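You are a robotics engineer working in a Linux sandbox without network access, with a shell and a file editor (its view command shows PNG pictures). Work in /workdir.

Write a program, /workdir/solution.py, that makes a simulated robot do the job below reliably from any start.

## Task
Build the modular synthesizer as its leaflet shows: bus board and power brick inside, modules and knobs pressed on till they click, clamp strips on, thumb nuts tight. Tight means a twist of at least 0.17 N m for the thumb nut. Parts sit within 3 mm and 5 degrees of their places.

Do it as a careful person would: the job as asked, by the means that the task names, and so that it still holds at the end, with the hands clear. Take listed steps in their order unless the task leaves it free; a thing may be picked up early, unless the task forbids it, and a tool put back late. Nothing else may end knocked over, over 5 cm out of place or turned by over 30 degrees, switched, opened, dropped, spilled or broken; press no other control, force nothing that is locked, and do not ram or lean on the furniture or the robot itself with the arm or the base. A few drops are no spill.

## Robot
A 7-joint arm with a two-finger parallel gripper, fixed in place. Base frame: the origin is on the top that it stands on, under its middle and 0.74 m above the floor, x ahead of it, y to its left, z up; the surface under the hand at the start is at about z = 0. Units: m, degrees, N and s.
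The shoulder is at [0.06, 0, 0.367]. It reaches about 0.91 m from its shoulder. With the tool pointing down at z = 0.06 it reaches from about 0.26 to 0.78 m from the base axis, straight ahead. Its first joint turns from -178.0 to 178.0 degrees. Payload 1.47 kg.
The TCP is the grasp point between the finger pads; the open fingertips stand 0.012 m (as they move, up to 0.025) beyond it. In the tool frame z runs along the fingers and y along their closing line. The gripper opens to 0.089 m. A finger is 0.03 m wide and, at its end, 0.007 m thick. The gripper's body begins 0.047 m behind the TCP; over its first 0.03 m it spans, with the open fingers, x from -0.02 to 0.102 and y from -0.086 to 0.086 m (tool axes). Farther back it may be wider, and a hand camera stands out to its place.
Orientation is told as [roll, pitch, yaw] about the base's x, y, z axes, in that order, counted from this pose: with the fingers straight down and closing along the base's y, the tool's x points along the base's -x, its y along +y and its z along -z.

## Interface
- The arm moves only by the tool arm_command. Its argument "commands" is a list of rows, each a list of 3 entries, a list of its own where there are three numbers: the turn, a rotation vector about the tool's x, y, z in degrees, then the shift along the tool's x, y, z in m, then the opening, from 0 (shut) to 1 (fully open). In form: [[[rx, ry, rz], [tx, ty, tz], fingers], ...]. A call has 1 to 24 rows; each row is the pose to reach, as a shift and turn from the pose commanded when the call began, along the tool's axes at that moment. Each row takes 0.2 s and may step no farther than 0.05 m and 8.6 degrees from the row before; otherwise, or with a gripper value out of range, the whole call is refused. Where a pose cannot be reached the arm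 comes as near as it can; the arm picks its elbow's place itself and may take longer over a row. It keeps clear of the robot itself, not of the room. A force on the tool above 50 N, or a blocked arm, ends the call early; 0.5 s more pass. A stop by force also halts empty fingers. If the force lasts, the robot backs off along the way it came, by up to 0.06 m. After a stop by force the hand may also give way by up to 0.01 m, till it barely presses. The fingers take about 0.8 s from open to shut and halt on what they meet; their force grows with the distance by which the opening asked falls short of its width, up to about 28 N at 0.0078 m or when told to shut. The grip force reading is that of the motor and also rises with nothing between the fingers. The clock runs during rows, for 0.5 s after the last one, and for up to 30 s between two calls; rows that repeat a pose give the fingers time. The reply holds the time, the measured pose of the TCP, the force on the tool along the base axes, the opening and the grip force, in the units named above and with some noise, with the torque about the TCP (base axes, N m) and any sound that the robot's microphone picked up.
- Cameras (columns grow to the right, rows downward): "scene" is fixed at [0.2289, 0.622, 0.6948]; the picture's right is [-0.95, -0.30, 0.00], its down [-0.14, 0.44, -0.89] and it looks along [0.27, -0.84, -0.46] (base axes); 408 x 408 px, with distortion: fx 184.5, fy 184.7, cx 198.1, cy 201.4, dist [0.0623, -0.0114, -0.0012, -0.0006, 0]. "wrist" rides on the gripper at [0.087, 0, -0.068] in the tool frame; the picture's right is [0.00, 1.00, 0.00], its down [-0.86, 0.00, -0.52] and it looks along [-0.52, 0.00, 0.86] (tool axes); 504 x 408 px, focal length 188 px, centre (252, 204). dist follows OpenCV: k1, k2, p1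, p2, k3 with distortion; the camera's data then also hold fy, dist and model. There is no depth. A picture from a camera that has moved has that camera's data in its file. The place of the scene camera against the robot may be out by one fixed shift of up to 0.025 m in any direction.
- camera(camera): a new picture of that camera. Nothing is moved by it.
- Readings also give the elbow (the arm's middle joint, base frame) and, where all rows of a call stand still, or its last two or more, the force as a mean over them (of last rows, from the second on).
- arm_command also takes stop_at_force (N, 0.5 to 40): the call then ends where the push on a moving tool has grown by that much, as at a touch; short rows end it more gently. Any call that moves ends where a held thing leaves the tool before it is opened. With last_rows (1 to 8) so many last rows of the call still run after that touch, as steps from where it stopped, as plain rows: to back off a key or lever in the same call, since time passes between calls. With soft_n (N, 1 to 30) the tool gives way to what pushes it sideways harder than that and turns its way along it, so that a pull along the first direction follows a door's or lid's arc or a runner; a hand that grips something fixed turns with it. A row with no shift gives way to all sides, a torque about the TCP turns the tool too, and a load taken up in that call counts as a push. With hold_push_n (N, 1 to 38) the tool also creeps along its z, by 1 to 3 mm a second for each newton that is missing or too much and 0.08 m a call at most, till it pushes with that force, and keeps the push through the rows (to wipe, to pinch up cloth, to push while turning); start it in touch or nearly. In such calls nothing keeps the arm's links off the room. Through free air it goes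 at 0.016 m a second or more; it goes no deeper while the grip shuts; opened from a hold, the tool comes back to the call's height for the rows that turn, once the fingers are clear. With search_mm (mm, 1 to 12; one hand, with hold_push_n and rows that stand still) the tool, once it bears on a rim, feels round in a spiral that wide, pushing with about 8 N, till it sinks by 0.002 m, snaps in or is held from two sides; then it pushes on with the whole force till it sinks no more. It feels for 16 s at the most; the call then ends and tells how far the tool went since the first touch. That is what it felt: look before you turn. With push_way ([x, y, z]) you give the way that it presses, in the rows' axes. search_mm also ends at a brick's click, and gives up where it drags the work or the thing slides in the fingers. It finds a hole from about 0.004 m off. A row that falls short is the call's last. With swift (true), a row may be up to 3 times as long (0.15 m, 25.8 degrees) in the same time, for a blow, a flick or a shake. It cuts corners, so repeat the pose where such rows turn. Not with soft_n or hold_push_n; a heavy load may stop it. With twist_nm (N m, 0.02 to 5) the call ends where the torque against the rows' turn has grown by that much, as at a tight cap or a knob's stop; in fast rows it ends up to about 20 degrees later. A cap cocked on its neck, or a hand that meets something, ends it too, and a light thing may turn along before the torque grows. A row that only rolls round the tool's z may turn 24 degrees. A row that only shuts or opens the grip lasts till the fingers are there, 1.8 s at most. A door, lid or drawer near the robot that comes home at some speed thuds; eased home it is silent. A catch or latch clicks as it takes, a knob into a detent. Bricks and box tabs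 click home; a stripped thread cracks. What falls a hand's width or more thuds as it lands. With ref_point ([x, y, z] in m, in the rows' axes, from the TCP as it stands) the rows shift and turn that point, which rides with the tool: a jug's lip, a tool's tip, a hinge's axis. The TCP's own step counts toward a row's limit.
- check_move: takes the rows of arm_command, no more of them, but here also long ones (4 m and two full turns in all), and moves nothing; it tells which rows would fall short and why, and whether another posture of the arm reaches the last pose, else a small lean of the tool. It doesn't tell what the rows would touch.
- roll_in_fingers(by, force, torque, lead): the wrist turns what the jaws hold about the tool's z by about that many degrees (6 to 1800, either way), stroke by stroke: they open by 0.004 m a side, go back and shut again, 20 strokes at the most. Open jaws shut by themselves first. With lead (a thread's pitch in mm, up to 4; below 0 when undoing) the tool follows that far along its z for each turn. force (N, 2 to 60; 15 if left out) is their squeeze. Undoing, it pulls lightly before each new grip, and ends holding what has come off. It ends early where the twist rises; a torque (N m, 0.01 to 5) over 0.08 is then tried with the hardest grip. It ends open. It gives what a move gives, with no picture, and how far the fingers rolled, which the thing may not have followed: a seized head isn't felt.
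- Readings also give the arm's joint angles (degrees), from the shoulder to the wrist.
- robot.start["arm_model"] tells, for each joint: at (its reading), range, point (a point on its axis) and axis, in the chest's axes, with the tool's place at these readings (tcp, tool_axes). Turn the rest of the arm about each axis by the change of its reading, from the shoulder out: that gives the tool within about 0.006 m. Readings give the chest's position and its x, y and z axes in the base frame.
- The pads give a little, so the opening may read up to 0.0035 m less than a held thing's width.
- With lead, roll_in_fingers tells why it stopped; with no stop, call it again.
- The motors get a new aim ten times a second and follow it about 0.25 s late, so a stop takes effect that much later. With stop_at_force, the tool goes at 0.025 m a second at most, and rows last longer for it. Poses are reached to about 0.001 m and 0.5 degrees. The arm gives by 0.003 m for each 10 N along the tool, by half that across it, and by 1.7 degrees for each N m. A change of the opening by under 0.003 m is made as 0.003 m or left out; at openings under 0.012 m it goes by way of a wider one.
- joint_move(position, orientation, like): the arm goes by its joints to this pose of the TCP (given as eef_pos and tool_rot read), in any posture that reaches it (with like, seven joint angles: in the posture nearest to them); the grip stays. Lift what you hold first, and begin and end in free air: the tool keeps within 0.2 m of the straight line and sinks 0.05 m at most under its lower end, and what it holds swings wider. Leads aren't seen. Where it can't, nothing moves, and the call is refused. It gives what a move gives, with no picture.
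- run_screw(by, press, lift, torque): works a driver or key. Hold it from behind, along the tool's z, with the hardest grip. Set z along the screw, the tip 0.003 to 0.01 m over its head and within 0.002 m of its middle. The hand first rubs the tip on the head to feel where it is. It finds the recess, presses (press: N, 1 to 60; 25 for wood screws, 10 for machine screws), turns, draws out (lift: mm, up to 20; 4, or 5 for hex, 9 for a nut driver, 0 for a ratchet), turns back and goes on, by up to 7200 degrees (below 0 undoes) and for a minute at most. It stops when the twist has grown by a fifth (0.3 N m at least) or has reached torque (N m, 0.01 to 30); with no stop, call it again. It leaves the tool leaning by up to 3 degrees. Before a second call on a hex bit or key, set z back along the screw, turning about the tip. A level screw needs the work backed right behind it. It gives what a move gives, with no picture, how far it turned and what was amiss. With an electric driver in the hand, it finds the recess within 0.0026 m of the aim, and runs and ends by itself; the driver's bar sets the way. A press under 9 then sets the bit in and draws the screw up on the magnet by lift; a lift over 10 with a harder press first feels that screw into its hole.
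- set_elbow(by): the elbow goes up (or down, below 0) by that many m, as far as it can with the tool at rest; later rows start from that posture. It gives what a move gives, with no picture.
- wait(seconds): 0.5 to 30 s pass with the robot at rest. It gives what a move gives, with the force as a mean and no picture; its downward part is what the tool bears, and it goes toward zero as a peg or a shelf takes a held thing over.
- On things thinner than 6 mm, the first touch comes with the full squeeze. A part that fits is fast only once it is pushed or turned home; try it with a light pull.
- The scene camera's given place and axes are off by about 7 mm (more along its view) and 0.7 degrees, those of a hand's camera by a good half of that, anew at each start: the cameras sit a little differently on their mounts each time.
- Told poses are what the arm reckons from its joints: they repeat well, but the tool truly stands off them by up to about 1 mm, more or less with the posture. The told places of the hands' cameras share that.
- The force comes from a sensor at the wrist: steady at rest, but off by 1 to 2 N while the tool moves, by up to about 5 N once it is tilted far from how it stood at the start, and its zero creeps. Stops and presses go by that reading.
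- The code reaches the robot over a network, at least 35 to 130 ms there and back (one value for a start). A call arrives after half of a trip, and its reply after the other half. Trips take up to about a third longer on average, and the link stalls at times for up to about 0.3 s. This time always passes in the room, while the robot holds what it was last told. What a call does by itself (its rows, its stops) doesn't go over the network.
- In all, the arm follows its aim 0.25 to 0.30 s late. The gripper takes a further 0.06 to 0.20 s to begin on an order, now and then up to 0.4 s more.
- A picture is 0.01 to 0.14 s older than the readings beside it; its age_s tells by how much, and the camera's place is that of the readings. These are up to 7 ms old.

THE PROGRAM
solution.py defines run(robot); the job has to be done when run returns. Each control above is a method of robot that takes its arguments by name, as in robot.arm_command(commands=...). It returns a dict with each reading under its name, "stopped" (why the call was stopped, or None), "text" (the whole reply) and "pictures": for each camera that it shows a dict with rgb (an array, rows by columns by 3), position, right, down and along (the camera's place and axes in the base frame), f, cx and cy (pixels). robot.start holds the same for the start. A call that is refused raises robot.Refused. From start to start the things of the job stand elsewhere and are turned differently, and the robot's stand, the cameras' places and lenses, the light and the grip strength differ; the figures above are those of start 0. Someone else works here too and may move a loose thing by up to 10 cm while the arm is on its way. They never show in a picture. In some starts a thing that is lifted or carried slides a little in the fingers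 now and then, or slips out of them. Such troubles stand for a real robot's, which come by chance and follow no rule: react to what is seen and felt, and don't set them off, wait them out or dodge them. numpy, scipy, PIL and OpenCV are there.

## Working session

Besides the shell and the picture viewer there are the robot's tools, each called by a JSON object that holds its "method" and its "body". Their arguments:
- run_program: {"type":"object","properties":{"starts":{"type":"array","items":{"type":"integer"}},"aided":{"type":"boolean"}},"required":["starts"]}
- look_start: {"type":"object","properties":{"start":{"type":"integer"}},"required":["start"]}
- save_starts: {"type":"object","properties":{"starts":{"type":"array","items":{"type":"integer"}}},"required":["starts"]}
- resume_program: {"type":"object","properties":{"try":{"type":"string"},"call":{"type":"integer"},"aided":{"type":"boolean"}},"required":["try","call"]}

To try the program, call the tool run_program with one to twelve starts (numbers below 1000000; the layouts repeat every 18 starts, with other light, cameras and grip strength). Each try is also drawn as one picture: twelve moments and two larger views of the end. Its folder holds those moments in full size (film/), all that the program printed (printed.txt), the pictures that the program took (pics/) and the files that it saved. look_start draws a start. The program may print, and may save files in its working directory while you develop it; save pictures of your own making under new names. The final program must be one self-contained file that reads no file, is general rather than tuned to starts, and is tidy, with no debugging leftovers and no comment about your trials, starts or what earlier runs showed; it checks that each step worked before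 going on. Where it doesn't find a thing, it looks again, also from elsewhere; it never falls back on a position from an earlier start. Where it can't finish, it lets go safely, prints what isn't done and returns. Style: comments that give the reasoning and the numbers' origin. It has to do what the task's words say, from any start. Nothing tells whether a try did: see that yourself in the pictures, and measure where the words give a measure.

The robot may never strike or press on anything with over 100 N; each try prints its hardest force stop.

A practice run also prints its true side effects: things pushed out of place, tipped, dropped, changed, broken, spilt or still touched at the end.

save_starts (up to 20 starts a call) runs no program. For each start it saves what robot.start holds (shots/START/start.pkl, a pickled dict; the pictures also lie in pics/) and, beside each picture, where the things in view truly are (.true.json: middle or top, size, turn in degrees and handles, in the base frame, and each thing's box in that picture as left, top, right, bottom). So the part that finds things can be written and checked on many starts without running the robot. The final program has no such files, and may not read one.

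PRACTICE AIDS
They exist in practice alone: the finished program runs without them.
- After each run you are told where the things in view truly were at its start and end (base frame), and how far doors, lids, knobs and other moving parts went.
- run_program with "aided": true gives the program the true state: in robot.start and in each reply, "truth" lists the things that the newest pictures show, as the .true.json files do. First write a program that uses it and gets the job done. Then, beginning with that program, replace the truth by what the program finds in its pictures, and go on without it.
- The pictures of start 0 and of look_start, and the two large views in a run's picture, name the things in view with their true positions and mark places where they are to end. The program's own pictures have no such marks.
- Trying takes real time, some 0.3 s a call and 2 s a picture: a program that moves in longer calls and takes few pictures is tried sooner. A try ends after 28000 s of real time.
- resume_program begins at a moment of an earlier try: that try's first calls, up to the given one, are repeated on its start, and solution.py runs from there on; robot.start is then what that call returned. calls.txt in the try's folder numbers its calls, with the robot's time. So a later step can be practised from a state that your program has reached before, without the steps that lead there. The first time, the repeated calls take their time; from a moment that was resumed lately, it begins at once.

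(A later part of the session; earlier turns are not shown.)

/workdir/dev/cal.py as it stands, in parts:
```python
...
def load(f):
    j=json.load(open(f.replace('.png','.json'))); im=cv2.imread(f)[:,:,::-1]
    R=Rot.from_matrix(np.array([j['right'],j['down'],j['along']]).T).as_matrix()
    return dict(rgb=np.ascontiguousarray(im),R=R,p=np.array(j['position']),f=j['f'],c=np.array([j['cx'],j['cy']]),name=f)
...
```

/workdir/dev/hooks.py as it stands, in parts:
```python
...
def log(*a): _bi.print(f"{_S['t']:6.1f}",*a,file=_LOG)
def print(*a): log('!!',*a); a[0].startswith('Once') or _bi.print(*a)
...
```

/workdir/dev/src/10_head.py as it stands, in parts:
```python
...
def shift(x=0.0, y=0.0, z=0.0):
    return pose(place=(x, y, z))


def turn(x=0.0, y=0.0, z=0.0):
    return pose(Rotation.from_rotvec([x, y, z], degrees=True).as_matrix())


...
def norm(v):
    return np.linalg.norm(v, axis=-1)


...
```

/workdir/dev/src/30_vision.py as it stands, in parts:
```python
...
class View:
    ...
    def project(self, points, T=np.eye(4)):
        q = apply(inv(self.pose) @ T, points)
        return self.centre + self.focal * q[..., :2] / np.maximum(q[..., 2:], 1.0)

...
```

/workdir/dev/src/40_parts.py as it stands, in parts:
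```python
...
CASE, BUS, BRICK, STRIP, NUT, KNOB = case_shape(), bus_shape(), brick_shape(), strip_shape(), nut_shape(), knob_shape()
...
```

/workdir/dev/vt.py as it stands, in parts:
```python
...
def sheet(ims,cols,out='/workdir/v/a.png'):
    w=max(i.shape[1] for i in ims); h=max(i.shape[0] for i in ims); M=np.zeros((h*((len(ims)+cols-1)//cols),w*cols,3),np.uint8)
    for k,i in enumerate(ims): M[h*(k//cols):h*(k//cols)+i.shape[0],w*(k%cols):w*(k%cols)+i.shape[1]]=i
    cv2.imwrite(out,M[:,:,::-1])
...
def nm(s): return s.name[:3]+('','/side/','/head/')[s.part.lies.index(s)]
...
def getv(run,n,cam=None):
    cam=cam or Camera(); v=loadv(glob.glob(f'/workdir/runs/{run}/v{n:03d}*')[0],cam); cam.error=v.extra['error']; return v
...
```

```bash
cd /workdir; cat dev/src/50_job.py
```

```text
# ----------------------------------------------------------------------------------------------
# The job
# ----------------------------------------------------------------------------------------------

STANDOFF = shift(z=-32)     # back along the tool from a grasp: the fingers are above any handle
LEANS = (0, 10, -10, 18, -18, 25, -25, 32, -32, 39, -39, 46, -46)
STEEP_LEANS = (50, 55, 45, 60, -30, -25, 0)     # for a fallen part; beyond -32 the camera meets the table
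RELEASE = 5.0               # how much wider than a part the jaws open to let it go
THREAD_PITCH = 1.0          # of the M6 studs
TWIST = 0.24                # N m; the task asks for 0.17 at least
TRIES = 14                  # a part that lies on its head needs three even if all goes well

# A hold taken with a lean: the tool's pose in the part's frame, and the openings before and after.
Grasp = namedtuple("Grasp", "tool opening width")


def grasp_of(hold, lean, play):
    """A leaning finger leads with one corner: that stays at the hold's depth, and it moves toward
    the middle of the handle as the lean grows."""
    slant = np.radians(lean)
    ahead = turn(z=hold.heading)[:3, 0] * np.cos(slant) * lean / 50
    tips = hold.spot + FINGER_HALF_WIDTH * (abs(np.sin(slant)) * UP + ahead)
    tool = shift(*tips) @ hand(hold.heading, lean) @ shift(z=-tip_reach(hold.width))
    return Grasp(tool, hold.width + play, hold.width)


def set_down(shape, tool, opening):
    """The pose in which a held thing is left on a table at the origin: a fallen one is turned a
    step toward upright, and it or a finger just touches. `tool` is told in the thing's frame."""
    T = np.eye(4) if shape.righting is None else shape.righting
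    T = shift(*-apply(T, shape.height / 2 * UP)) @ T
    return shift(z=-min(lowest(T, shape.bulk), lowest(T @ tool, gripper_blocks(opening)))) @ T


class Builder:
    def __init__(self, robot):
        self.arm = Arm(robot)
        self.scene = Scene(self.arm)
        self.grasp = None       # the grasp on the arm's load

    # -- planning

    def best_of(self, places, tool, opening, least, others=None):
        """Of the places for a part, the one where the hand at `tool` on it has the most room and
        the easiest wrist; None if it has less room than `least` or no reach at each of them."""
        arm, options = self.arm, []
        for place in places:
            T = place @ tool
            room = self.scene.room(T, gripper_blocks(opening), others)
            if room > least and tilt_of(T @ DOWN) < 62:
                options.append((abs(arm.kin.roll(T)) / 45 - min(room, 5), place))
        for _, place in sorted(options, key=lambda option: option[0]):
            if arm.kin.reaches(place @ tool) and arm.kin.reaches(place @ tool @ STANDOFF):
                return place
        return None

    def grasps(self, shape, place, others):
        """Ways to take a thing at this place, best first: its pose as taken, the grasp, and the
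        room that is asked for the hand. A fallen one must also be fit to be set down, turned."""
        leans = LEANS if shape.righting is None else STEEP_LEANS
        for (least, play), lean, hold in product(((1.5, 10), (0.3, 6)), leans, shape.holds):
            grasp = grasp_of(hold, lean, play)
            if shape.symmetry and clearance(grasp.tool, gripper_blocks(grasp.opening), np.eye(4), shape.bulk) < 0:
                continue
            left = set_down(shape, grasp.tool, hold.width + RELEASE)
            if lowest(left, shape.bulk) < 8 and tilt_of(left @ grasp.tool @ DOWN) < 62:
                origin = self.best_of([place @ spin for spin in shape.spins()], grasp.tool, grasp.opening, least, others)
                if origin is not None:
                    yield origin, grasp, least

    def plans(self, thing, seat):
        """Ways to move the thing, best first: its pose as taken, the grasp, and the turn with
        which it goes into the seat. That is None where it has to be set down and taken anew."""
        shape, target = thing.shape, self.scene.seat_pose(seat)
        places = [target @ spin for spin in shape.spins() if shape is seat.shape]
        others = [other for other in self.scene.loose if other is not thing]
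        makeshifts = []
        for origin, grasp, least in self.grasps(shape, thing.pose, others):
            place = self.best_of(places, grasp.tool, grasp.width + RELEASE, least, others)
            if place is None:
                makeshifts.append((origin, grasp, None))
            else:
                yield origin, grasp, inv(target) @ place
        yield from makeshifts

    # -- taking and carrying

    def take(self, thing, origin, grasp):
        arm, scene, shape = self.arm, self.scene, thing.shape
        thing.pose = origin
        arm.opening = grasp.opening
        if not arm.travel(origin @ grasp.tool @ STANDOFF):
            raise Trouble(f"the hand did not get over the {shape.name}")
        found = scene.confirm(thing, scene.snap()) and thing.shape is shape
        if not found or gap(thing.pose, origin)[0] > 8 or gap(thing.pose, origin)[1] > 12:
            raise Trouble(f"the {shape.name} is not where it was")
        goal = thing.pose @ grasp.tool
        arm.through([goal @ STANDOFF, goal @ shift(z=-18), goal, goal], (48, 48, 3, 3), stop_at_force=4)
        if gap(arm.tool, goal)[0] < 2.5:
            if arm.stopped:     # closing lengthens the fingers by up to 2 mm
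                arm.through([arm.aim @ shift(z=-2)])
            arm.grip(0)
        if abs(arm.width - grasp.width) > 2.5:
            arm.grip(grasp.opening)
            arm.through([arm.aim @ STANDOFF])
            scene.lose(thing)
            raise Trouble(f"the fingers did not get hold of the {shape.name}")
        # The jaws centre and square the part; how it stands between them is what was seen.
        seen = inv(arm.tool) @ thing.pose @ grasp.tool
        scene.loose.remove(thing)
        self.grasp, arm.load = grasp, Thing(shape, shift(seen[0, 3], 0, seen[2, 3]) @ inv(grasp.tool))
        arm.clicks = 0

    def is_fast(self):
        """Tries the load with a light pull: the arm gives by 3 mm at 10 N, and no part weighs 3 N."""
        arm = self.arm
        arm.through([shift(z=3) @ arm.aim] * 3)
        fast = arm.force[2] < -4.5
        arm.through([shift(z=-3) @ arm.aim])
        return fast

    def check_load(self):
        arm, load = self.arm, self.arm.load
        if arm.width < self.grasp.width - 3:
            arm.load = None
            below = levelled(arm.tool @ load.pose)
            self.scene.lose(Thing(load.shape.part, at_height(below, self.scene.floor_under(below[:3, 3]))))
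            raise Trouble(f"the {load.shape.name} slipped out of the fingers")

    def measure_load(self, view):
        """Finds how the load now stands in the fingers. One picture does not tell a shift along the
        line of sight, so the load is taken to have slid straight down, and a long one to have swung."""
        arm, load = self.arm, self.arm.load
        T = arm.tool @ load.pose
        pivot = levelled(inv(load.pose) @ shift(z=tip_reach(arm.width) - 5) @ DOWN)
        options = [(fit([view], load.shape, T, (0.5, 0.2, 0.3, 0.2, 0.5, 0.3), 2, pivot), 0.06)]
        slips = ((2, 0.7, 0.03), (2, 8, 0)) if load.shape.radius > 50 else ((0.5, 0.5, 0.03),)
        for sunk, (aside, swing, bonus) in product((0, 4, 8), slips):
            slack = (aside, 0.3, 3, 0.3, swing, 0.5)
            options.append((fit([view], load.shape, shift(z=-sunk) @ T, slack, 4, pivot), bonus))
        # The less a fit assumes, the likelier it is.
        T = max(options, key=lambda option: view.support(load.shape, option[0]) + option[1])[0]
        load.pose = inv(arm.tool) @ T
        return view.behind([(T, load.shape.bulk)])

    def carry(self, place):
        """Carries the load over this place. True if it got there."""
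        arm = self.arm
        arrived = arm.travel(arm.overhead(place @ inv(arm.load.pose)))
        if not arrived:     # empty jaws need a moment to shut
            arm.send([arm.aim] * 4)
        self.check_load()
        return arrived

    def aim_at(self, seat, spin):
        """Carries the load over the seat and measures both there. Gives the tool's pose for the seat."""
        arm, scene = self.arm, self.scene
        for _ in range(6):
            if self.carry(scene.seat_pose(seat, seat.proud) @ spin) and scene.track_case(self.measure_load(scene.snap())):
                goal = scene.seat_pose(seat, seat.proud) @ spin @ inv(arm.load.pose)
                if gap(goal, arm.tool)[1] < 3:
                    return goal
        raise Trouble(f"the {seat.shape.name} could not be brought over its seat")

    def let_go(self):
        """Opens and backs off. Gives the thing as it was left."""
        arm = self.arm
        thing = Thing(arm.load.shape, arm.tool @ arm.load.pose)
        arm.grip(self.grasp.width + RELEASE)
        arm.load = None
        self.scene.lose(thing)
        arm.through([arm.aim @ STANDOFF] * 2)
        return thing

    def put(self, seat, spin):
        """Sets the load into the seat. It is in if it comes to rest well down its guides. A nut or
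        knob that stops early bears on the end of its stud or shaft, and is felt onto it."""
        arm = self.arm
        for attempt in range(4):
            goal = self.aim_at(seat, spin)
            touched = arm.lower(goal, seat.guided + 9, 6)
            if touched and (attempt or not seat.shape.symmetry) and 1.5 < arm.tool[2, 3] - goal[2, 3] < seat.guided + 4:
                arm.send([arm.aim] * 4, hold_push_n=8, search_mm=4, push_way=(-UP @ arm.aim[:3, :3]).tolist())
            self.check_load()
            if touched and arm.tool[2, 3] - goal[2, 3] < min(seat.guided / 2, 4):
                return self.let_go()
        raise Trouble(f"the {seat.shape.name} does not go into its seat")

    def bare_places(self):
        """Poses for the load on bare spots round the case where it can also be taken up again."""
        arm, scene, shape = self.arm, self.scene, self.arm.load.shape
        tool, opening = inv(arm.load.pose), self.grasp.width + RELEASE
        after = shape.part.lies[max(shape.part.lies.index(shape) - 1, 0)]
        left = shift(z=0.5) @ set_down(shape, tool, opening)
        spots = [grounded(scene.bench @ shift(x, y)) for x in range(-260, 301, 40) for y in range(-240, 241, 40)]
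        # The hand leans most freely in the middle of the arm's reach.
        for spot in sorted(spots, key=lambda T: abs(arm.kin.polar(T)[0] - 470) + gap(T, arm.tool)[0] / 4):
            turned = [spot @ turn(z=yaw) for yaw in range(0, 360, 90 if shape.radius > 30 else 45)]
            places = [T @ left for T in turned if scene.is_bare(T, after) and any(self.grasps(after, T, None))]
            place = self.best_of(places, tool, opening, 0)
            if place is not None:
                yield place

    def park(self):
        """Sets the load down where it can be taken anew. An early touch shows that a spot is taken."""
        arm = self.arm
        for place in islice(self.bare_places(), 4):
            goal = place @ inv(arm.load.pose)
            if self.carry(place):
                arm.lower(goal, 15, 5)
                self.check_load()
                if arm.tool[2, 3] < goal[2, 3] + 7:
                    return self.let_go()
        raise Trouble("there is no free spot")

    # -- taking a part home

    def upright_over(self, place, tool, opening):
        place = self.best_of([levelled(place) @ turn(z=yaw) for yaw in range(0, 360, 15)], tool, opening, -np.inf)
        if place is None:
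            raise Trouble("a pose is out of reach")
        return place @ tool

    def press(self, seat):
        """Pushes on the part's top with shut fingertips, harder and harder till it clicks; held by
        its sides it would slip first."""
        arm, scene = self.arm, self.scene
        if arm.clicks:      # it has gone home already
            return
        top = scene.seat_pose(seat, seat.proud + seat.shape.height)
        goal = self.upright_over(top, shift(z=tip_reach(0)) @ hand(0), 0)
        if gap(at_height(goal, arm.aim[2, 3]), arm.aim)[0] < 3 and tilt_of(arm.aim @ DOWN) < 1.5:
            goal = shift(*goal[:3, 3]) @ pose(levelled(arm.aim @ DOWN)[:3, :3]) @ DOWN
        else:
            arm.travel(shift(z=15) @ goal)
        arm.grip(0)
        if not arm.lower(goal, 5, 4) or arm.tool[2, 3] > goal[2, 3] + 3:
            arm.through([shift(z=25) @ arm.aim])
            raise Trouble(f"the {seat.shape.name} does not stand at the height of its seat")
        for force in (15, 23, 30, 38):
            if not arm.clicks:
                arm.send([arm.aim] * 7, hold_push_n=force)
        for _ in range(3):      # each mm adds 3.3 N, and push fits take up to 45 N
            if not arm.clicks and not arm.stopped:
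                arm.send([shift(z=-1) @ arm.aim] * 3)
        arm.through([shift(z=40) @ arm.aim])
        if not arm.clicks:
            raise Trouble(f"the {seat.shape.name} did not click")

    def tighten(self, seat):
        """Takes the nut with an upright hand on the stud's axis and rolls it down the thread."""
        arm, scene = self.arm, self.scene
        grasp = grasp_of(NUT.holds[0], 0, 8)
        goal = self.upright_over(scene.seat_pose(seat, seat.proud), grasp.tool, grasp.opening)
        arm.opening = grasp.opening
        arm.travel(goal @ STANDOFF)
        on_case = inv(scene.case.pose) @ goal
        if not scene.track_case(scene.snap()):
            raise Trouble("the case has moved")
        goal = scene.case.pose @ on_case
        if not arm.through([goal @ STANDOFF, goal, goal], stop_at_force=4):
            arm.through([arm.aim @ STANDOFF])
            raise Trouble("the fingers did not get down to the nut")
        # The nut has six turns to go, and a call makes about three.
        tight = any("torque" in str(arm.call("roll_in_fingers", by=1080, torque=TWIST, lead=THREAD_PITCH)["stopped"])
                    for _ in range(4))
        arm.through([arm.aim @ STANDOFF] * 2)
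        if not tight:
            raise Trouble("the nut does not come tight")
        if not scene.sits(seat, scene.snap()):
            raise Trouble("the nut is tight but not down on the strip")

    # -- the whole

    def bring(self, seat, choice):
        """Gets a part into the seat, by another plan for each choice. Gives the thing as it was
        left there, or None if it had to be taken in a way that does not suit the seat."""
        arm, scene = self.arm, self.scene
        place = scene.seat_pose(seat)
        thing = scene.locate(seat.shape, place[:3, 3])
        plans = list(islice(self.plans(thing, seat), choice + 1))
        if not plans:
            raise Trouble(f"there is no way to take the {seat.shape.name}")
        origin, grasp, spin = plans[-1]
        self.take(thing, origin, grasp)
        if seat.finish and scene.floor_under(thing.centre) > 5 and self.is_fast():
            left = self.let_go()
            if gap(thing.pose, place)[0] > seat.proud + 5:
                left.view, left.misses = thing.view, TRIES
                raise Trouble(f"the {seat.shape.name} that was taken is fast in another seat")
            arm.clicks += 1
            return left
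        if spin is None:
            self.park()
            return None
        left = self.put(seat, spin)
        if not scene.sits(seat, scene.snap(), seat.proud):
            raise Trouble(f"the {seat.shape.name} is not seen in its seat")
        return left

    def finish(self, seat, thing):
        scene = self.scene
        scene.loose.remove(thing)       # the hand is to go for it, not to keep clear of it
        try:
            if seat.finish:
                getattr(self, seat.finish)(seat)
        except Trouble:
            scene.lose(thing)
            raise
        scene.set_built(scene.built + [seat])

    def install(self, seat):
        """Fills one seat. After any trouble it starts over from what the camera shows."""
        troubles = 0
        for _ in range(TRIES):
            try:
                if self.arm.load:
                    self.park()
                thing = self.bring(seat, troubles // 2)
                if thing:
                    self.finish(seat, thing)
                    return
            except Trouble as trouble:
                troubles += 1
                print(f"Once more: {trouble}.")
        raise Trouble(f"the {seat.shape.name} could not be fitted")

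    def review(self, seats):
        """Looks the case over, and counts as loose again what is no longer in its seat."""
        scene = self.scene
        view = scene.look(scene.case.centre, 190, yaw_of(scene.case.pose))
        for seat in seats:
            if seat in scene.built and not scene.sits(seat, view):
                scene.set_built([other for other in scene.built if other is not seat])
                scene.lose(Thing(seat.shape, scene.seat_pose(seat)))

    def build(self):
        scene = self.scene
        scene.find_case()
        scene.survey(list(dict.fromkeys(seat.shape for seat in SEATS)), NEAR_BY)
        for step in STEPS:
            for _ in range(3):
                for seat in step:
                    if seat not in scene.built:
                        self.install(seat)
                self.review(step)
                if all(seat in scene.built for seat in step):
                    break
            else:
                raise Trouble("a part does not stay in its seat")

    def retire(self):
        """Sets down what is still held and takes the hand clear."""
        arm = self.arm
        if arm.load:
            with suppress(Trouble):
                self.park()
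        if arm.load:
            arm.lower(shift(z=-lowest(arm.aim @ arm.load.pose, arm.load.shape.bulk)) @ arm.aim, TRAVEL_HEIGHT, 4)
            self.let_go()
        arm.through([arm.overhead(arm.aim, 2 * TRAVEL_HEIGHT)])


def run(robot):
    builder = Builder(robot)
    for action in (builder.build, builder.retire):
        try:
            action()
        except Trouble as trouble:
            print(f"Stopped: {trouble}.")
    left = [seat.shape.name for seat in SEATS if seat not in builder.scene.built]
    print("Not fitted: " + ", ".join(left) if left else "The synthesizer is built.")
```

```bash
cd /workdir; sed -n 275,305p dev/src/30_vision.py; cat dev/hooks.py dev/drop.py; cat dev/vt.py; cat dev/tr.sh dev/lg.sh; ls runs; du -sh runs; df -h /workdir | tail -1
```

```text
        return self.sample(self.project(points, T)), seen, points


def fit(views, shape, T, slack, reach=3.0, pivot=np.eye(4), camera=None):
    """Refines the pose T to match the edges in all views. `slack` holds how far it may be off along
    and about the axes of the pivot, a pose on the thing. With a camera, its error is fitted too.

    Blur and shine make a thing look up to half a pixel larger or smaller, which for a nut or knob
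    would mean 5 mm in distance. So these may be magnified by about that much in each view."""
    slack = np.r_[slack, (6, 6, 6, 0.7, 0.7, 0.7) if camera else (), [0.5 if shape.barrels else 0.001] * len(views)]
    probes = np.eye(6) * 0.01
    change = np.zeros(len(slack))
    for span in np.r_[np.geomspace(reach, 1.5, 4 + int(reach)), 1.5, 1.5]:
        matches = [(view, *view.edges(shape, T, span)) for view in views]
        rows, misses, weights = [], [], []
        for own, (view, points, normal, found, clear) in zip(np.eye(len(views)), matches):
            pixels, whole = view.project(points, T), view.project(shape.samples[:, 0], T)
            zoom = ((pixels - whole.mean(0)) * normal).sum(1) / max(norm(whole.std(0)), 1)
            frames = [T @ pivot @ nudge(probe) @ inv(pivot) for probe in probes]
            if camera:
                frames += [view.pose @ nudge(-probe) @ inv(view.pose) @ T for probe in probes]
            moves = [((view.project(points, F) - pixels) * normal).sum(1) / 0.01 for F in frames]
            rows.append(np.c_[np.transpose(moves), np.outer(zoom, own)])
            misses.append(((found - pixels) * normal).sum(1))
            weights.append(clear)
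        J, miss, clear = np.concatenate(rows), np.concatenate(misses), np.concatenate(weights)
        step = np.zeros(len(slack))
        for scale in span * np.array([0.8, 0.5, 0.35]):
            weight = clear / (1 + ((miss - J @ step) / scale) ** 2) / scale ** 2
            step = np.linalg.solve(J.T * weight @ J + np.diag(slack ** -2.0),
                                   J.T @ (weight * miss) - change / slack ** 2)


# ---- development hooks (not part of the final program)
import pickle as _pk, time as _tm, functools as _ft, traceback as _tb, builtins as _bi, os as _os
np.set_printoptions(precision=2, suppress=True, linewidth=200)
_LOG=open('log.txt','a',buffering=1); _T0=_tm.time(); _S=dict(n=0,t=0,calls=0,scene=None)
def log(*a): _bi.print(f"{_S['t']:6.1f}",*a,file=_LOG)
def print(*a): log('!!',*a); a[0].startswith('Once') or _bi.print(*a)
_STD=('time_s','eef_pos','tool_rot','ft_force','moment','width','finger_force','joint angles','elbow','joints allow','chest','mean force')
def _p(T): return f"[{T[0,3]:.1f} {T[1,3]:.1f} {T[2,3]:.1f} y{yaw_of(T):.1f}"+(f" T{min(tilt_of(T),180-tilt_of(T)):.1f}" if 0.3<tilt_of(T)<179.7 else '')+"]"
def _c(T):
    sc=_S['scene']; return _p(inv(sc.case.pose)@T if sc and sc.case else T)
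def _n(s): return s.name[:3]+('','/side/','/head/')[s.part.lies.index(s)]
_call=Arm.call
def _call2(self,control,**k):
    try: r=_call(self,control,**k)
    except Trouble as t: log('REFUSED',str(t)[:200]); raise
    _S['tr']=r.get('truth'); _S['t']=r['time_s']; _S['calls']+=1
    ex=[l[:400 if control!='arm_command' else 160].replace('the force on the tool changed by as much as was asked','TOUCH').split('; the comm')[0] for l in r['text'].split('\n') if not l.startswith(_STD)]
    log(f"   #{_S['calls']} {control[:4]}{len(k.get('commands',''))}",*[f'{a[:6]}={v}' for a,v in k.items() if a in('hold_push_n','search_mm')],_c(self.tool),'F',r['ft_force'],'w',round(self.width,1),self.joints.round().astype(int),' | '.join(ex)); return r
Arm.call=_call2
_snap=Scene.snap
def _snap2(self):
    _S['scene']=self; arm=self.arm; cam=arm.robot.camera; got={}
    class R:
        def camera(s,**k): got['r']=cam(**k); return got['r']
    real=arm.robot; arm.robot=R()
    try: v=_snap(self)
    finally: arm.robot=real
    _S['n']+=1; _S['calls']+=1; v.n=_S['n']; d=got['r']; p=dict(d['pictures']['wrist']); p['rgb']=cv2.imencode('.png',p['rgb'])[1]
    tag=_tb.extract_stack()[-2].name; tag=tag if tag!='look' else [f.name for f in _tb.extract_stack()[:-2] if f.name!='w'][-1]
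    _pk.dump(dict(pic=p,tool=arm.tool,width=arm.width,tag=tag,truth=d.get('truth'),error=self.camera.error,case=self.case and self.case.pose,
        built=[SEATS.index(s) for s in self.built],loose=[(t.shape.name,t.pose) for t in self.loose],load=arm.load and (arm.load.shape.name,arm.load.pose)),open(f"v{v.n:03d}_{tag}.pkl",'wb'))
    tr=d.get('truth') or []; tr=tr['things'] if isinstance(tr,dict) else tr
    odd=[f"{t['name']} tilt {t['tilt']} "+_c(shift(*np.array(t['centre'])*1000)@turn(z=t['yaw'])) for t in tr if t.get('tilt',0)>8 and 'centre' in t and t['name'].split()[-1] in('module','nut','knob','strip','brick','board') and (self.built or t['tilt']>50)]
    log(f"   #{_S['calls']} v{v.n} {tag}",*odd); return v
Scene.snap=_snap2
def _hook(cls,name,after):
    f=getattr(cls,name)
    def w(self,*a,**k):
        pre=after(self,None,*a) if after.__name__=='both' else None
        r=f(self,*a,**k); after(self,(r,pre),*a); return r
    setattr(cls,name,w)
_hook(Scene,'calibrate',lambda s,r,c: log('calibrated',s.camera.error[:3,3],turn_of(s.camera.error),_p(r[0])))
_hook(Scene,'survey',lambda s,r,*a: log('survey',*[f"{_n(t.shape)}{t.score:.2f}{_c(t.pose)}" for t in s.loose+list(s.trays.values())]))
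_hook(Scene,'note',lambda s,r,v,shape,c,rad,*a: rad<180 and log('note',*[f"{_n(t.shape)}{t.score:.2f}{_c(t.pose)}" for t in s.loose if t.view is v]))
def both(s,r,t,v):
    if r is None: return t.pose,t.view
    log('confirm',_n(t.shape),r[0],[round(float(x.support(t.shape,t.pose)),2) for x in (r[1][1],v) if x],_c(t.pose),'moved',np.round(gap(t.pose,r[1][0]),1))
_hook(Scene,'confirm',both)
def both(s,r,v):
    if r is None: return s.case.pose
    log('case',r[0],round(float(v.support(s.case.shape,s.case.pose)),2),_p(s.case.pose))
_hook(Scene,'track_case',both)
def _sits(s,r,seat,v,proud=0):
    P=s.seat_pose(seat,proud); T=fit([v],seat.shape,P,(3,3,.7,.5,.5,3 if seat.shape.symmetry else .01),3); log('sits' if seat not in s.built else 'review',seat.shape.name,r[0],round(float(v.support(seat.shape,T)),2),_p(inv(P)@T))
_hook(Scene,'sits',_sits)
def both(s,r,v):
    L=s.arm.load
    if r is None: return L.pose
    D=L.pose@inv(r[1]); tip=np.array([0,0,20.]); log('load',L.shape.name,[round(float(v.support(L.shape,s.arm.tool@P)),2) for P in (r[1],L.pose)],apply(D,tip)-tip,turn_of(D))
_hook(Builder,'measure_load',both)
def both(s,r,goal,*a):
    if r: log('lowered',r[0],'off',s.tool[:3,3]-goal[:3,3])
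_hook(Arm,'lower',both)
def both(s,r,t,origin,g):
    if r is None: log('take',_n(t.shape),'tool on part',_p(g.tool),'open',g.opening,'tool',_p(origin@g.tool))
_hook(Builder,'take',both)
def both(s,r,seat):
    log('=== done' if r else '=== install',seat.shape.name,np.round(seat.place),'real',round(_tm.time()-_T0),'cpu',round(_tm.process_time()))
_hook(Builder,'install',both)
_run=run
def run(robot):
    try: _run(robot)
    except BaseException: log(_tb.format_exc()); raise

# ---- drop test: lets go of some parts on the way, skips the tightening
import random as _rnd
DROP_P=dict(bus=.4,pow=.4,red=.3,blu=.3,yel=.3,gre=.2,whi=.2,cla=.4,thu=.5,kno=.4)
_D=dict(left=None,seat=None,armed=False)
_inst=Builder.install
def _install(self,seat):
    if _D['seat'] is None: _rnd.seed(int(self.scene.camera.error[0,3]*1e4))
    _D['seat']=seat; _D['armed']=_rnd.random()<DROP_P[seat.shape.name[:3]]
    try: _inst(self,seat)
    except Trouble as t:
        log('!! FAILED',t); _bi.print('FAILED',seat.shape.name)
        if self.arm.load:
            with suppress(Trouble): self.park()
        if self.arm.load: self.let_go()
        self.scene.set_built(self.scene.built+[seat])
Builder.install=_install
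Builder.review=lambda self,seats: None
Builder.tighten=lambda self,seat: None
_carry=Builder.carry
def _carry2(self,place):
    if _D['armed']:
        _D['armed']=False; arm=self.arm; start=arm.overhead(arm.aim); end=arm.overhead(place@inv(arm.load.pose)); s=_rnd.uniform(-0.15,1.0)
        if s<0: mid=shift(z=(start[2,3]-arm.aim[2,3])*0.5)@arm.aim; arm.through([mid]); nxt=start
        else:
            a,b=arm.kin.posture(start),arm.kin.posture(end)
            f=lambda s: at_height(arm.kin.forward(np.radians(a+s*(b-a)))[0],start[2,3]+s*(end[2,3]-start[2,3]))
            d=gap(start,end)[0]; arm.travel(f(max(s-60/d,0))); nxt=f(min(s+20/d,1))
        log('!! DROP',_n(arm.load.shape),round(s,2),_c(nxt))
        arm.opening=arm.width+12; arm.through([nxt],25); arm.send([arm.aim]*3); arm.grip(0); self.check_load()
    return _carry(self,place)
Builder.carry=_carry2
import glob,pickle,time,json,sys
for _f in sorted(glob.glob('/workdir/dev/src/[0-9]*.py')): exec(compile(open(_f).read(),_f,'exec'))
np.set_printoptions(precision=2, suppress=True, linewidth=200)
def loadv(f,cam):
    d=pickle.load(open(f,'rb')); p=dict(d['pic']); p['rgb']=cv2.imdecode(p['rgb'],1)
    v=View(p,cam,d['tool'],d['width']); v.tag=d['tag']; v.truth=d.get('truth'); v.file=f; v.extra=d; return v
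def loadrun(run,cam=None):
    cam=cam or Camera(); return [loadv(f,cam) for f in sorted(glob.glob(run+'/v[0-9]*.pkl'))],cam
def truth(start):
    tr={}
    for t in json.load(open(f'/workdir/shots/{start%18}/pics/000_scene.true.json'))['things']:
        tr.setdefault(t['name'].split()[0],[]).append(shift(*np.array(t['centre'])*1000)@turn(z=t['yaw'])@shift(z=-t['size'][2]*500))
    return tr
def draw(v,items,sc=3,crop=None,gam=1.4):
    im=cv2.resize((255*(v.image/255)**(1/gam)).astype(np.uint8),None,fx=sc,fy=sc,interpolation=cv2.INTER_CUBIC)
    for shape,T in items:
        P,n,f,c=v.edges(shape,T,2.0); u=v.project(P,T)
        for a,b,k in zip(u,f,c):
            good=k>0.5 and norm(a-b)<1
            cv2.circle(im,tuple(np.round(((a+0.5)*sc-0.5)*8).astype(int)),8,(0,255,255) if good else (255,0,255),-1,cv2.LINE_AA,3)
    if crop:
        c=(v.project(np.array([0,0,items[0][0].top/2]),items[0][1])*sc).astype(int); im=cv2.getRectSubPix(im,crop,tuple(map(float,c)))
    return im
def sheet(ims,cols,out='/workdir/v/a.png'):
    w=max(i.shape[1] for i in ims); h=max(i.shape[0] for i in ims); M=np.zeros((h*((len(ims)+cols-1)//cols),w*cols,3),np.uint8)
    for k,i in enumerate(ims): M[h*(k//cols):h*(k//cols)+i.shape[0],w*(k%cols):w*(k%cols)+i.shape[1]]=i
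    cv2.imwrite(out,M[:,:,::-1])
def geofit(make,g,obs,names,prior=1.5,iters=4):
    """fit geometry numbers g[names] of make(g) on obs=[(views,T,slack,cam)], alternating with poses"""
    g=dict(g); g0=dict(g)
    for it in range(iters):
        S=make(g); A=[];B=[]; Sd=[make({**g,n:g[n]+0.002}) for n in names]; H=np.eye(len(names))/prior**2; r=-np.array([g[n]-g0[n] for n in names])/prior**2
        for k,(views,T,slack,cam) in enumerate(obs):
            T=fit(views,S,T,slack,2.5,camera=cam); obs[k]=(views,T,slack,cam); Js=[];ms=[];ws=[]
            for v in views:
                P,n,f,c=v.edges(S,T,2.0); u=v.project(P,T); m=((f-u)*n).sum(1); eye=apply(inv(T),v.pose[:3,3])
                cols=[]
                for D in Sd:
                    Q=D.seen_from(eye)[:,0]; d=norm(P[:,None]-Q[None]); Q=Q[d.argmin(1)]; Q=np.where(d.min(1)[:,None]<0.02,Q,P)
                    cols.append(((v.project(Q,T)-u)*n).sum(1)/0.002)
                for p in np.eye(6)*.01: cols.append(((v.project(P,T@nudge(p))-u)*n).sum(1)/.01)
                Js.append(np.stack(cols,1)); ms.append(m); ws.append(c/(1+(m/0.5)**2)/0.25)
            J,m,w=map(np.concatenate,(Js,ms,ws)); N=len(names); F=J.T*w@J; b=J.T@(w*m); F[N:,N:]+=np.diag(np.array(slack,float)**-2)
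            K=F[:N,N:]@np.linalg.inv(F[N:,N:]); H+=F[:N,:N]-K@F[N:,:N]; r+=b[:N]-K@b[N:]
        st=np.linalg.solve(H,r)
        for n,s in zip(names,st): g[n]=round(float(g[n]+s),2)
    return g
def things(v):
    t=v.truth or []; return t['things'] if isinstance(t,dict) else t
def nm(s): return s.name[:3]+('','/side/','/head/')[s.part.lies.index(s)]
def pp(T): return f"[{T[0,3]:.1f} {T[1,3]:.1f} {T[2,3]:.1f} y{yaw_of(T):.0f} T{tilt_of(T):.0f}]"
def getv(run,n,cam=None):
    cam=cam or Camera(); v=loadv(glob.glob(f'/workdir/runs/{run}/v{n:03d}*')[0],cam); cam.error=v.extra['error']; return v
def scene_of(run,v):
    d=pickle.load(open('/workdir/shots/0/start.pkl','rb')); B=Builder(type('R',(),dict(start=d))); sc=B.scene; sc.camera=v.camera
    sc.bench=v.extra['case']; sc.case=Thing(CASE,sc.bench); sc.set_built([SEATS[k] for k in v.extra['built']])
    for f in sorted(glob.glob(f'/workdir/runs/{run}/v0*survey.pkl'))[:3]:
        w=loadv(f,v.camera); sc.overviews.append(w)
        for x,y in NEAR_BY:
            c=apply(w.extra['case'],(x,y,10))
            if norm(c[:2]-w.pose[:2,3])<220:
                for S in TRAYS:
                    for T,s in detect(w,S,c,110,1):
                        if s>SURE: sc.trays[S]=Thing(S,grounded(T),w,s)
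    return B,sc
#!/bin/bash
# tr.sh run-prefix : trouble overview
for d in runs/$1*; do echo "## $d $(grep '=== done' $d/log.txt | tail -1 | cut -c1-70)"; grep -a '!!\|REFUSED\|left the tool\|Traceback\|Error\|heard: [^s]\|force above\|blocked\|out of reach' $d/log.txt | sed 's/ F \[.*\] stopped/ stopped/; s/ F \[.*\] heard/ heard/; s/ F \[.*\] out of/ out of/; s/Once more: //; s/  */ /g' | cut -c1-120 | awk '{k=$0; sub(/^ *[0-9.]+ /,"",k); if(k==p){n++} else {if(n)print "     x"n+1; print; n=0}; p=k} END{if(n)print "     x"n+1}' | head -${2:-14}; done
#!/bin/bash
# lg.sh run t0 t1 [width]
awk -v a=$2 -v b=$3 '$1+0>=a && $1+0<=b' runs/$1/log.txt | sed 's/  */ /g; s/\[ /[/g; s/out of reach, approached as far as the arm can/OOR/; s/thumb nut/nut/g' | cut -c1-${4:-200}
002_start16
003_start16
004_start7
005_start7
006_start7
007_start0
007_start14
007_start2
007_start8
008_start0
008_start14
008_start4
008_start8
009_start8
010_start18
010_start19
010_start20
010_start21
010_start22
010_start23
010_start26
010_start28
010_start30
010_start32
011_start18
011_start22
012_start0
012_start2
012_start4
012_start8
2.7G	runs
/dev/vda        252G  4.0G   78G   5% /
```

```bash
cd /workdir; for d in runs/00[6-9]* runs/010* runs/011*; do grep -a -H -B2 'left the tool' $d/log.txt | sed 's/  */ /g; s/runs\///; s/\/log.txt//' | cut -c1-260; done | head -50; python3 dev/dr.py 012 | head -60
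```

```text
008_start4- 349.2 #165 arm_9 [2.7 -183.3 43.2 y177.2 T0.6] F [-0.3, 0.1, 0.3] w 26.0 [ 103 -40 -151 120 -40 30 76] 
008_start4- 350.6 #166 arm_2 [2.7 -183.3 43.2 y177.2 T0.6] F [0.1, 0.0, 0.0] w 16.0 [ 103 -40 -151 120 -40 30 76] 
008_start4: 354.3 #167 arm_17 [-22.9 57.3 115.2 y179.9 T0.4] F [0.0, -0.2, 0.4] w 0.0 [ 56 -15 -134 146 -26 24 35] stopped in row 16: the held thing left the tool
010_start18-1173.5 #410 v132 carry thumb nut tilt 180 [-169.9 58.0 5.9 y-120.1]
010_start18-1173.5 load thumb nut [0.25, 0.64] [-3.6 0.13 5.77] [-0.02 -0.05 -0.03]
010_start18:1175.0 #411 arm_4 [115.2 55.7 126.7 y-149.8 T10.9] F [1.3, -1.2, -0.5] w 0.0 [-28 -5 9 169 13 5 -16] stopped in row 4: the held thing left the tool
--
010_start18-1202.8 #425 arm_9 [-142.7 61.1 87.1 y166.1 T10.0] F [1.2, -0.9, -1.2] w 34.0 [-41 43 8 96 -1 51 26] 
010_start18-1204.3 #426 arm_2 [-142.5 61.1 87.0 y166.1 T10.0] F [0.6, -0.8, -0.1] w 23.9 [-41 43 8 96 -1 51 26] 
010_start18:1206.8 #427 arm_10 [120.9 58.3 119.0 y180.0 T10.0] F [1.0, -1.4, -1.0] w 0.0 [-38 3 15 154 6 33 17] stopped in row 10: the held thing left the tool
--
010_start18-1256.6 #452 arm_10 [83.9 54.8 93.2 y-133.9 T18.0] F [1.3, -1.0, -0.4] w 34.0 [ 3 11 -18 153 100 8 -114] 
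010_start18-1258.1 #453 arm_2 [83.2 55.4 93.3 y-133.9 T18.0] F [1.1, -5.0, -0.7] w 24.4 [ 3 11 -18 153 101 8 -114] 
010_start18:1259.3 #454 arm_5 [122.4 59.4 120.1 y-134.8 T18.0] F [1.6, -0.8, -0.8] w 0.0 [ 6 -2 -16 164 90 3 -99] stopped in row 4: the held thing left the tool
--
010_start18-1280.0 #464 arm_10 [84.2 53.2 95.7 y-149.0 T17.9] F [1.2, -1.2, -0.7] w 34.0 [ -11 12 -1 149 118 -1 -115] 
010_start18-1281.5 #465 arm_2 [84.9 53.9 95.8 y-149.0 T17.9] F [-0.8, -0.5, 1.3] w 22.3 [ -11 12 -1 150 117 -1 -114] 
010_start18:1282.7 #466 arm_14 [72.3 54.3 119.0 y-148.1 T18.4] F [1.3, -1.1, -0.7] w 0.0 [-17 7 7 154 91 -3 -88] stopped in row 2: the held thing left the tool
--
010_start18-1334.0 #492 arm_10 [81.6 51.4 88.6 y-133.8 T18.0] F [1.2, -1.1, -0.7] w 34.0 [-10 18 -10 139 -5 40 -16] 
010_start18-1335.5 #493 arm_2 [81.4 51.4 88.7 y-133.8 T18.0] F [1.4, -1.1, -0.2] w 24.4 [-10 18 -10 139 -5 40 -16] 
010_start18:1337.4 #494 arm_9 [120.4 58.2 118.5 y-179.9 T17.9] F [1.1, -1.2, -0.9] w 0.0 [-12 7 -13 147 12 43 11] stopped in row 8: the held thing left the tool
010_start22- 389.2 #196 arm_10 [208.7 24.8 35.6 y-74.5 T10.2] F [0.0, -0.4, 0.0] w 34.3 [-63 15 7 166 -80 12 9] 
010_start22- 390.6 #197 arm_2 [208.6 24.8 35.6 y-74.5 T10.2] F [0.1, -0.4, 0.1] w 23.8 [-63 15 7 166 -80 12 9] 
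010_start22: 392.1 #198 arm_22 [171.8 3.3 116.7 y-82.7 T9.9] F [-0.2, -0.2, 0.1] w 0.0 [-60 -11 17 170 -10 27 -41] stopped in row 4: the held thing left the tool
010_start28- 308.9 #155 arm_10 [-24.8 -178.1 45.7 y178.2] F [0.4, 0.4, 0.2] w 26.1 [-33 37 -12 120 17 25 32] 
010_start28- 310.4 #156 arm_2 [-24.7 -178.0 45.6 y178.2 T0.3] F [0.1, 0.7, 0.2] w 15.8 [-33 36 -12 120 17 24 32] 
010_start28: 311.8 #157 arm_11 [-39.6 -102.8 115.9 y178.7] F [0.5, 0.9, 0.0] w 0.0 [-36 22 -18 130 13 30 26] stopped in row 5: the held thing left the tool
## runs/012_start0
68.1-113.0 power brick [ 0 -26 8]: DROP[-208 -103 119] slip v16{}
113.0-160.8 red module [-81 0 28]: DROP[-293 -132 144] slip v23{}
225.6-277.4 green module [41 0 28]: DROP[-154 -3 143] slip v38{}
318.2-425.0 clamp strip [ 0 58 50]: DROP[-48 -106 115] slip v49{} nowayx13 FAIL
425.0-488.9 clamp strip [ 0 -58 50]: nowayx14 FAIL
488.9-573.3 thumb nut [-122 58 58]: DROP[26 6 116] slip v88{} Thead moved
573.3-656.8 thumb nut [122 -58 58]: DROP[201 -56 119] slip v98{} nohold
743.4-1797.9 thumb nut [-122 -58 58]: nowayx3 Tside moved nowayx2 notfound Tside moved nowayx2 Tside moved Tside moved noway Tside moved FAIL
1872.8-1937.3 knob [-41 33 52]: DROP[193 -85 118] slip v232{}
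1937.3-2018.9 knob [ 0 -33 52]: DROP[195 -77 120] slip v239{}
2018.9-2128.6 knob [ 0 33 52]: noway Thead noway
2128.6-3173.2 knob [41 33 52]: Thead moved oor noway oor Tside moved Thead moved notfound nowayx2 notfoundx2 Tside moved Tside moved noway FAIL
3173.2-4636.9 knob [81 33 52]: notfound Tside moved notfound Tside moved Tside moved Tside moved notfoundx5 Tside moved notfoundx2 FAIL
## runs/012_start2
46.0-1306.3 bus board [ 0 26 13]: DROP[-36 -49 120] slip v12{bus board 142 [-39 -99 13 y-3]} notfoundx13 FAIL
1331.3-1397.2 red module [-81 0 28]: DROP[-208 -66 142] slip v253{bus board 142 [-39 -99 12 y-2]}
1562.0-1747.5 clamp strip [ 0 -58 50]: nohold Tside moved noway Tside nohold noway nohold Tside moved nowayx3 DROP[17 -73 119] slip v305{bus board 132 [-40 -91 12 y1] strip 180 [-10 -140 21 y0]} slip
1770.4-1831.1 thumb nut [122 -58 58]: DROP[157 -50 118] slip v320{bus board 132 [-40 -90 12 y1] strip 180 [0 -56 53 y-179]}
1831.1-1902.5 thumb nut [122 58 58]: DROP[350 22 121] slip v327{bus board 160 [-41 -98 9 y-1] strip 180 [-0 -57 53 y180]}
1902.5-3191.0 thumb nut [-122 -58 58]: notfoundx2 nowayx2 DROP[107 -72 119] slip v381{bus board 160 [-40 -98 10 y-1] strip 180 [0 -58 54 y-180] nut 35 [164 } noway moved Tside moved nohold noway Tside moved notfoundx3 FAIL
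3280.3-3348.3 knob [-41 33 52]: DROP[235 -62 121] slip v471{bus board 160 [-40 -96 9 y-0] strip 180 [-0 -56 53 y-179] nut 35 [164 }
3387.9-4465.6 knob [ 0 33 52]: notfound nowayx2 Tside moved noway Tside moved Tside moved notfound noway Tside moved notfound nowayx2 Tside moved FAIL
4465.6-5832.7 knob [41 33 52]: notfoundx3 nowayx5 notfoundx2 noway notfound Tside moved noway FAIL
5832.7-6828.7 knob [81 33 52]: notfoundx3 noway notfoundx2 nowayx2 DROP[268 -26 122] slip v829{bus board 160 [-41 -97 9 y-0] strip 180 [-1 -56 53 y-179] nut 35 [163 } nowayx5 FAIL
## runs/012_start4
48.7-1219.2 bus board [ 0 26 13]: DROP[-86 -149 124] slip v12{} notfoundx13 FAIL
1219.2-1257.1 power brick [ 0 -26 8]: slip
1287.8-1343.5 blue module [-41 0 28]: DROP[-298 -0 138] slip v260{}
1343.5-1419.6 yellow module [ 0 0 28]: DROP[-154 90 140] slip v271{}
1516.5-1560.7 clamp strip [ 0 -58 50]: DROP[3 -185 113] slip v293{}
1649.1-1725.5 thumb nut [122 58 58]: DROP[306 21 120] slip v309{}
1725.5-1826.6 thumb nut [-122 -58 58]: DROP[214 -65 120] slip v318{nut 90 [312 38 15 y-18]} nowayx13 FAIL
1826.6-1903.3 knob [-81 -33 52]: DROP[76 -64 118] slip v334{nut 90 [312 38 15 y-18]} noway
1903.3-3141.1 knob [-81 33 52]: DROP[207 -92 117] slip v344{knob 90 [216 -100 12 y10 T0]} Tside moved notfound nowayx2 Tside moved noway notfoundx2 Tside moved notfound Tside moved noway Tside moved FAIL
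3141.1-3777.2 knob [-41 33 52]: noway Tside moved notfound nowayx6 Thead moved noway Tside moved Tside moved Tside moved FAIL
3777.2-4672.6 knob [ 0 -33 52]: noway notfound Tside moved Tside noway Tside moved nowayx3 notfoundx2
4672.6-5804.0 knob [ 0 33 52]: noway notfound noway notfound oor nowayx2 notfoundx2 Tside moved nowayx2 oor noway FAIL
5804.0-6782.8 knob [41 33 52]: nowayx3 Tside moved nowayx2 notfoundx2 noway notfoundx2 nowayx2 oor FAIL
6782.8-8211.4 knob [81 33 52]: nolook noway notfoundx6 nowayx3 notfoundx3 FAIL
## runs/012_start8
48.9-94.3 bus board [ 0 26 13]: DROP[0 25 117] slip v12{}
94.3-138.4 power brick [ 0 -26 8]: DROP[-167 -112 119] slip v19{}
170.9-221.7 blue module [-41 0 28]: slip
221.7-1438.2 yellow module [ 0 0 28]: DROP[-165 -2 139] slip v37{yellow envelope module 79 [-222 -4 23 y11]} notfound moved notfound movedx2 notfoundx4 moved notfoundx3 FAIL
1469.9-1513.5 white module [81 0 28]: moved
1513.5-1633.4 clamp strip [ 0 58 50]: DROP[-34 5 115] slip v316{yellow envelope module 79 [-224 -4 24 y11]} noway Tside moved noway slip Tside nohold noway Tside moved Tside moved
1633.4-1715.8 clamp strip [ 0 -58 50]: noway Tside moved noway moved nowayx2 Tside moved Tside moved nowayx2 Tside moved nowayx3 FAIL
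1715.8-1920.8 thumb nut [-122 58 58]: DROP[-108 52 118] slip v357{strip 90 [-29 139 7 y-15] yellow envelope module 79 [-221 -4 23 y11] n} Thead movedx2 nosit noway moved nosit nowayx7 FAIL
1920.8-2276.6 thumb nut [122 -58 58]: nowayx3 DROP[140 -44 119] slip v398{strip 90 [-30 140 7 y-15] yellow envelope module 79 [-222 -3 24 y11] n} nowayx2 moved nowayx3 moved nowayx2 Thead nohold FAIL
2276.6-2531.2 thumb nut [122 58 58]: nowayx3 Thead nohold noway Tside moved nowayx4 Tside moved noway Thead moved noway FAIL
2531.2-2672.5 thumb nut [-122 -58 58]: noway Tside moved noway Thead moved noway Thead nohold nowayx8 FAIL
2672.5-2801.0 knob [-81 -33 52]: DROP[185 -57 119] slip v485{strip 90 [-30 140 7 y-15] yellow envelope module 79 [-222 -3 24 y11] n} Thead
2801.0-3100.5 knob [-81 33 52]: nowayx3 Tside moved noway Tside moved Tside moved noway Thead moved nowayx3 FAIL
3100.5-3494.1 knob [-41 33 52]: nowayx4 Tside moved Tside moved noway Tside moved nowayx5 Tside moved FAIL
3494.1-3633.4 knob [ 0 -33 52]: nowayx3 Tside moved Tside moved Tside moved nowayx4 Tside moved nowayx3 FAIL
3633.4-4114.3 knob [ 0 33 52]: noway Thead movedx2 nowayx3 Tside moved noway Thead moved nowayx3 Thead moved Thead moved FAIL
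4114.3-4343.0 knob [41 33 52]: nowayx2 Tside moved Tside moved noway Tside moved noway Tside moved noway Tside moved nowayx3 Tside moved FAIL
4343.0-5141.9 knob [81 33 52]: Tside moved nowayx6 noaim nowayx5 FAILgrep: runs/006_start7/log.txt: No such file or directory
grep: runs/007_start0/log.txt: No such file or directory
grep: runs/007_start14/log.txt: No such file or directory
grep: runs/007_start2/log.txt: No such file or directory
grep: runs/007_start8/log.txt: No such file or directory
grep: runs/009_start8/log.txt: No such file or directory
```

```bash
cd /workdir; cat > /tmp/ph.py <<'E'
exec(open('/workdir/dev/vt.py').read())
import re
rows=[]
for run in ['012_start0','012_start2','012_start4','012_start8']:
    last=None
    for l in open(f'runs/{run}/log.txt'):
        m=re.search(r'#\d+ v(\d+) (\w+)',l)
        if m: last=int(m[1]); tag=m[2]
        m=re.search(r'confirm (\S+) True \[(.*?)\] \[(\S+) (\S+) (\S+) y(\S+?)( T\S+)?\]',l)
        if m and '/' in m[1]:
            rows.append((run,last,tag,m[1],eval(m[2]),[float(m[k]) for k in (3,4,5,6)],m[7]))
print(len(rows))
out=[]
for run,n,tag,name,sc,p,t in rows:
    d=pickle.load(open(glob.glob(f'runs/{run}/v{n:03d}*')[0],'rb'))
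    T=d['case']@shift(*p[:3])@turn(z=p[3]); tr=d['truth']; tr=tr['things'] if isinstance(tr,dict) else tr
    key={'thu':'nut','kno':'knob','cla':'strip'}[name[:3]]
    c=[(norm(np.array(x['centre'])[:2]*1000-T[:2,3]),x.get('tilt',0),x['name']) for x in tr if 'centre' in x and x['name'].split()[-1]==key]
    best=min(c) if c else (999,0,'')
    out.append((run,n,name,sc,T,best,t))
pickle.dump(out,open('/tmp/ph.pkl','wb'))
import collections
C=collections.Counter()
for run,n,name,sc,T,best,t in out:
    kind='phantom' if best[0]>12 else 'tilt%d'%(round(best[1]/45)*45)
    C[name,kind]+=1
for k in sorted(C): print(k,C[k],np.round(np.percentile([min(o[3]) for o in out if o[2]==k[0] and ('phantom' if o[5][0]>12 else 'tilt%d'%(round(o[5][1]/45)*45))==k[1]],[0,50,90,100]),2))
E
python3 /tmp/ph.py
```

```text
321
('cla/side/', 'phantom') 44 [0.46 0.57 0.67 0.73]
('cla/side/', 'tilt90') 8 [0.78 0.86 0.88 0.88]
('kno/head/', 'phantom') 29 [0.17 0.47 0.68 0.87]
('kno/head/', 'tilt180') 2 [0.41 0.63 0.81 0.85]
('kno/side/', 'phantom') 154 [0.   0.47 0.55 0.65]
('kno/side/', 'tilt0') 1 [0.48 0.48 0.48 0.48]
('kno/side/', 'tilt90') 2 [0.67 0.73 0.77 0.78]
('thu/head/', 'phantom') 4 [0.39 0.47 0.6  0.62]
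('thu/head/', 'tilt0') 6 [0.36 0.58 0.68 0.71]
('thu/head/', 'tilt180') 11 [0.26 0.39 0.52 0.53]
('thu/head/', 'tilt45') 2 [0.47 0.52 0.55 0.56]
('thu/side/', 'phantom') 28 [0.25 0.46 0.5  0.55]
('thu/side/', 'tilt0') 2 [0.42 0.49 0.55 0.56]
('thu/side/', 'tilt180') 1 [0.49 0.49 0.49 0.49]
('thu/side/', 'tilt45') 14 [0.19 0.55 0.73 0.79]
('thu/side/', 'tilt90') 13 [0.38 0.49 0.56 0.59]
```

```bash
cd /workdir; cat > /tmp/ph2.py <<'E'
exec(open('/workdir/dev/vt.py').read())
out=pickle.load(open('/tmp/ph.pkl','rb'))
S={nm(s):s for p in (KNOB,NUT,STRIP) for s in p.lies}
import random; random.seed(1)
ims=[]
def crop(o):
    run,n,name,sc,T,best,t=o; v=getv(run,n); c=v.project(np.array([0,0,S[name].top/2]),T)
    im=cv2.getRectSubPix(v.image.astype(np.uint8),(50,50),tuple(map(float,c))); im=cv2.resize(im,None,fx=3,fy=3,interpolation=cv2.INTER_CUBIC)
    cv2.putText(im,f"{name[:8]} {min(sc):.2f}",(2,12),0,.42,(255,0,255),1); cv2.putText(im,f"{run[9:]}:{n} {'PH' if best[0]>12 else int(best[1])}",(2,145),0,.42,(255,0,255),1); return im
for name,ph,k in (('kno/side/',1,18),('kno/head/',1,9),('thu/side/',1,9),('kno/side/',0,3),('kno/head/',0,2),('thu/side/',0,13),('thu/head/',0,9)):
    L=[o for o in out if o[2]==name and (o[5][0]>12)==ph]; random.shuffle(L); ims+=[crop(o) for o in L[:k]]
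sheet(ims,9)
E
python3 /tmp/ph2.py
```

```text
(no output)
```

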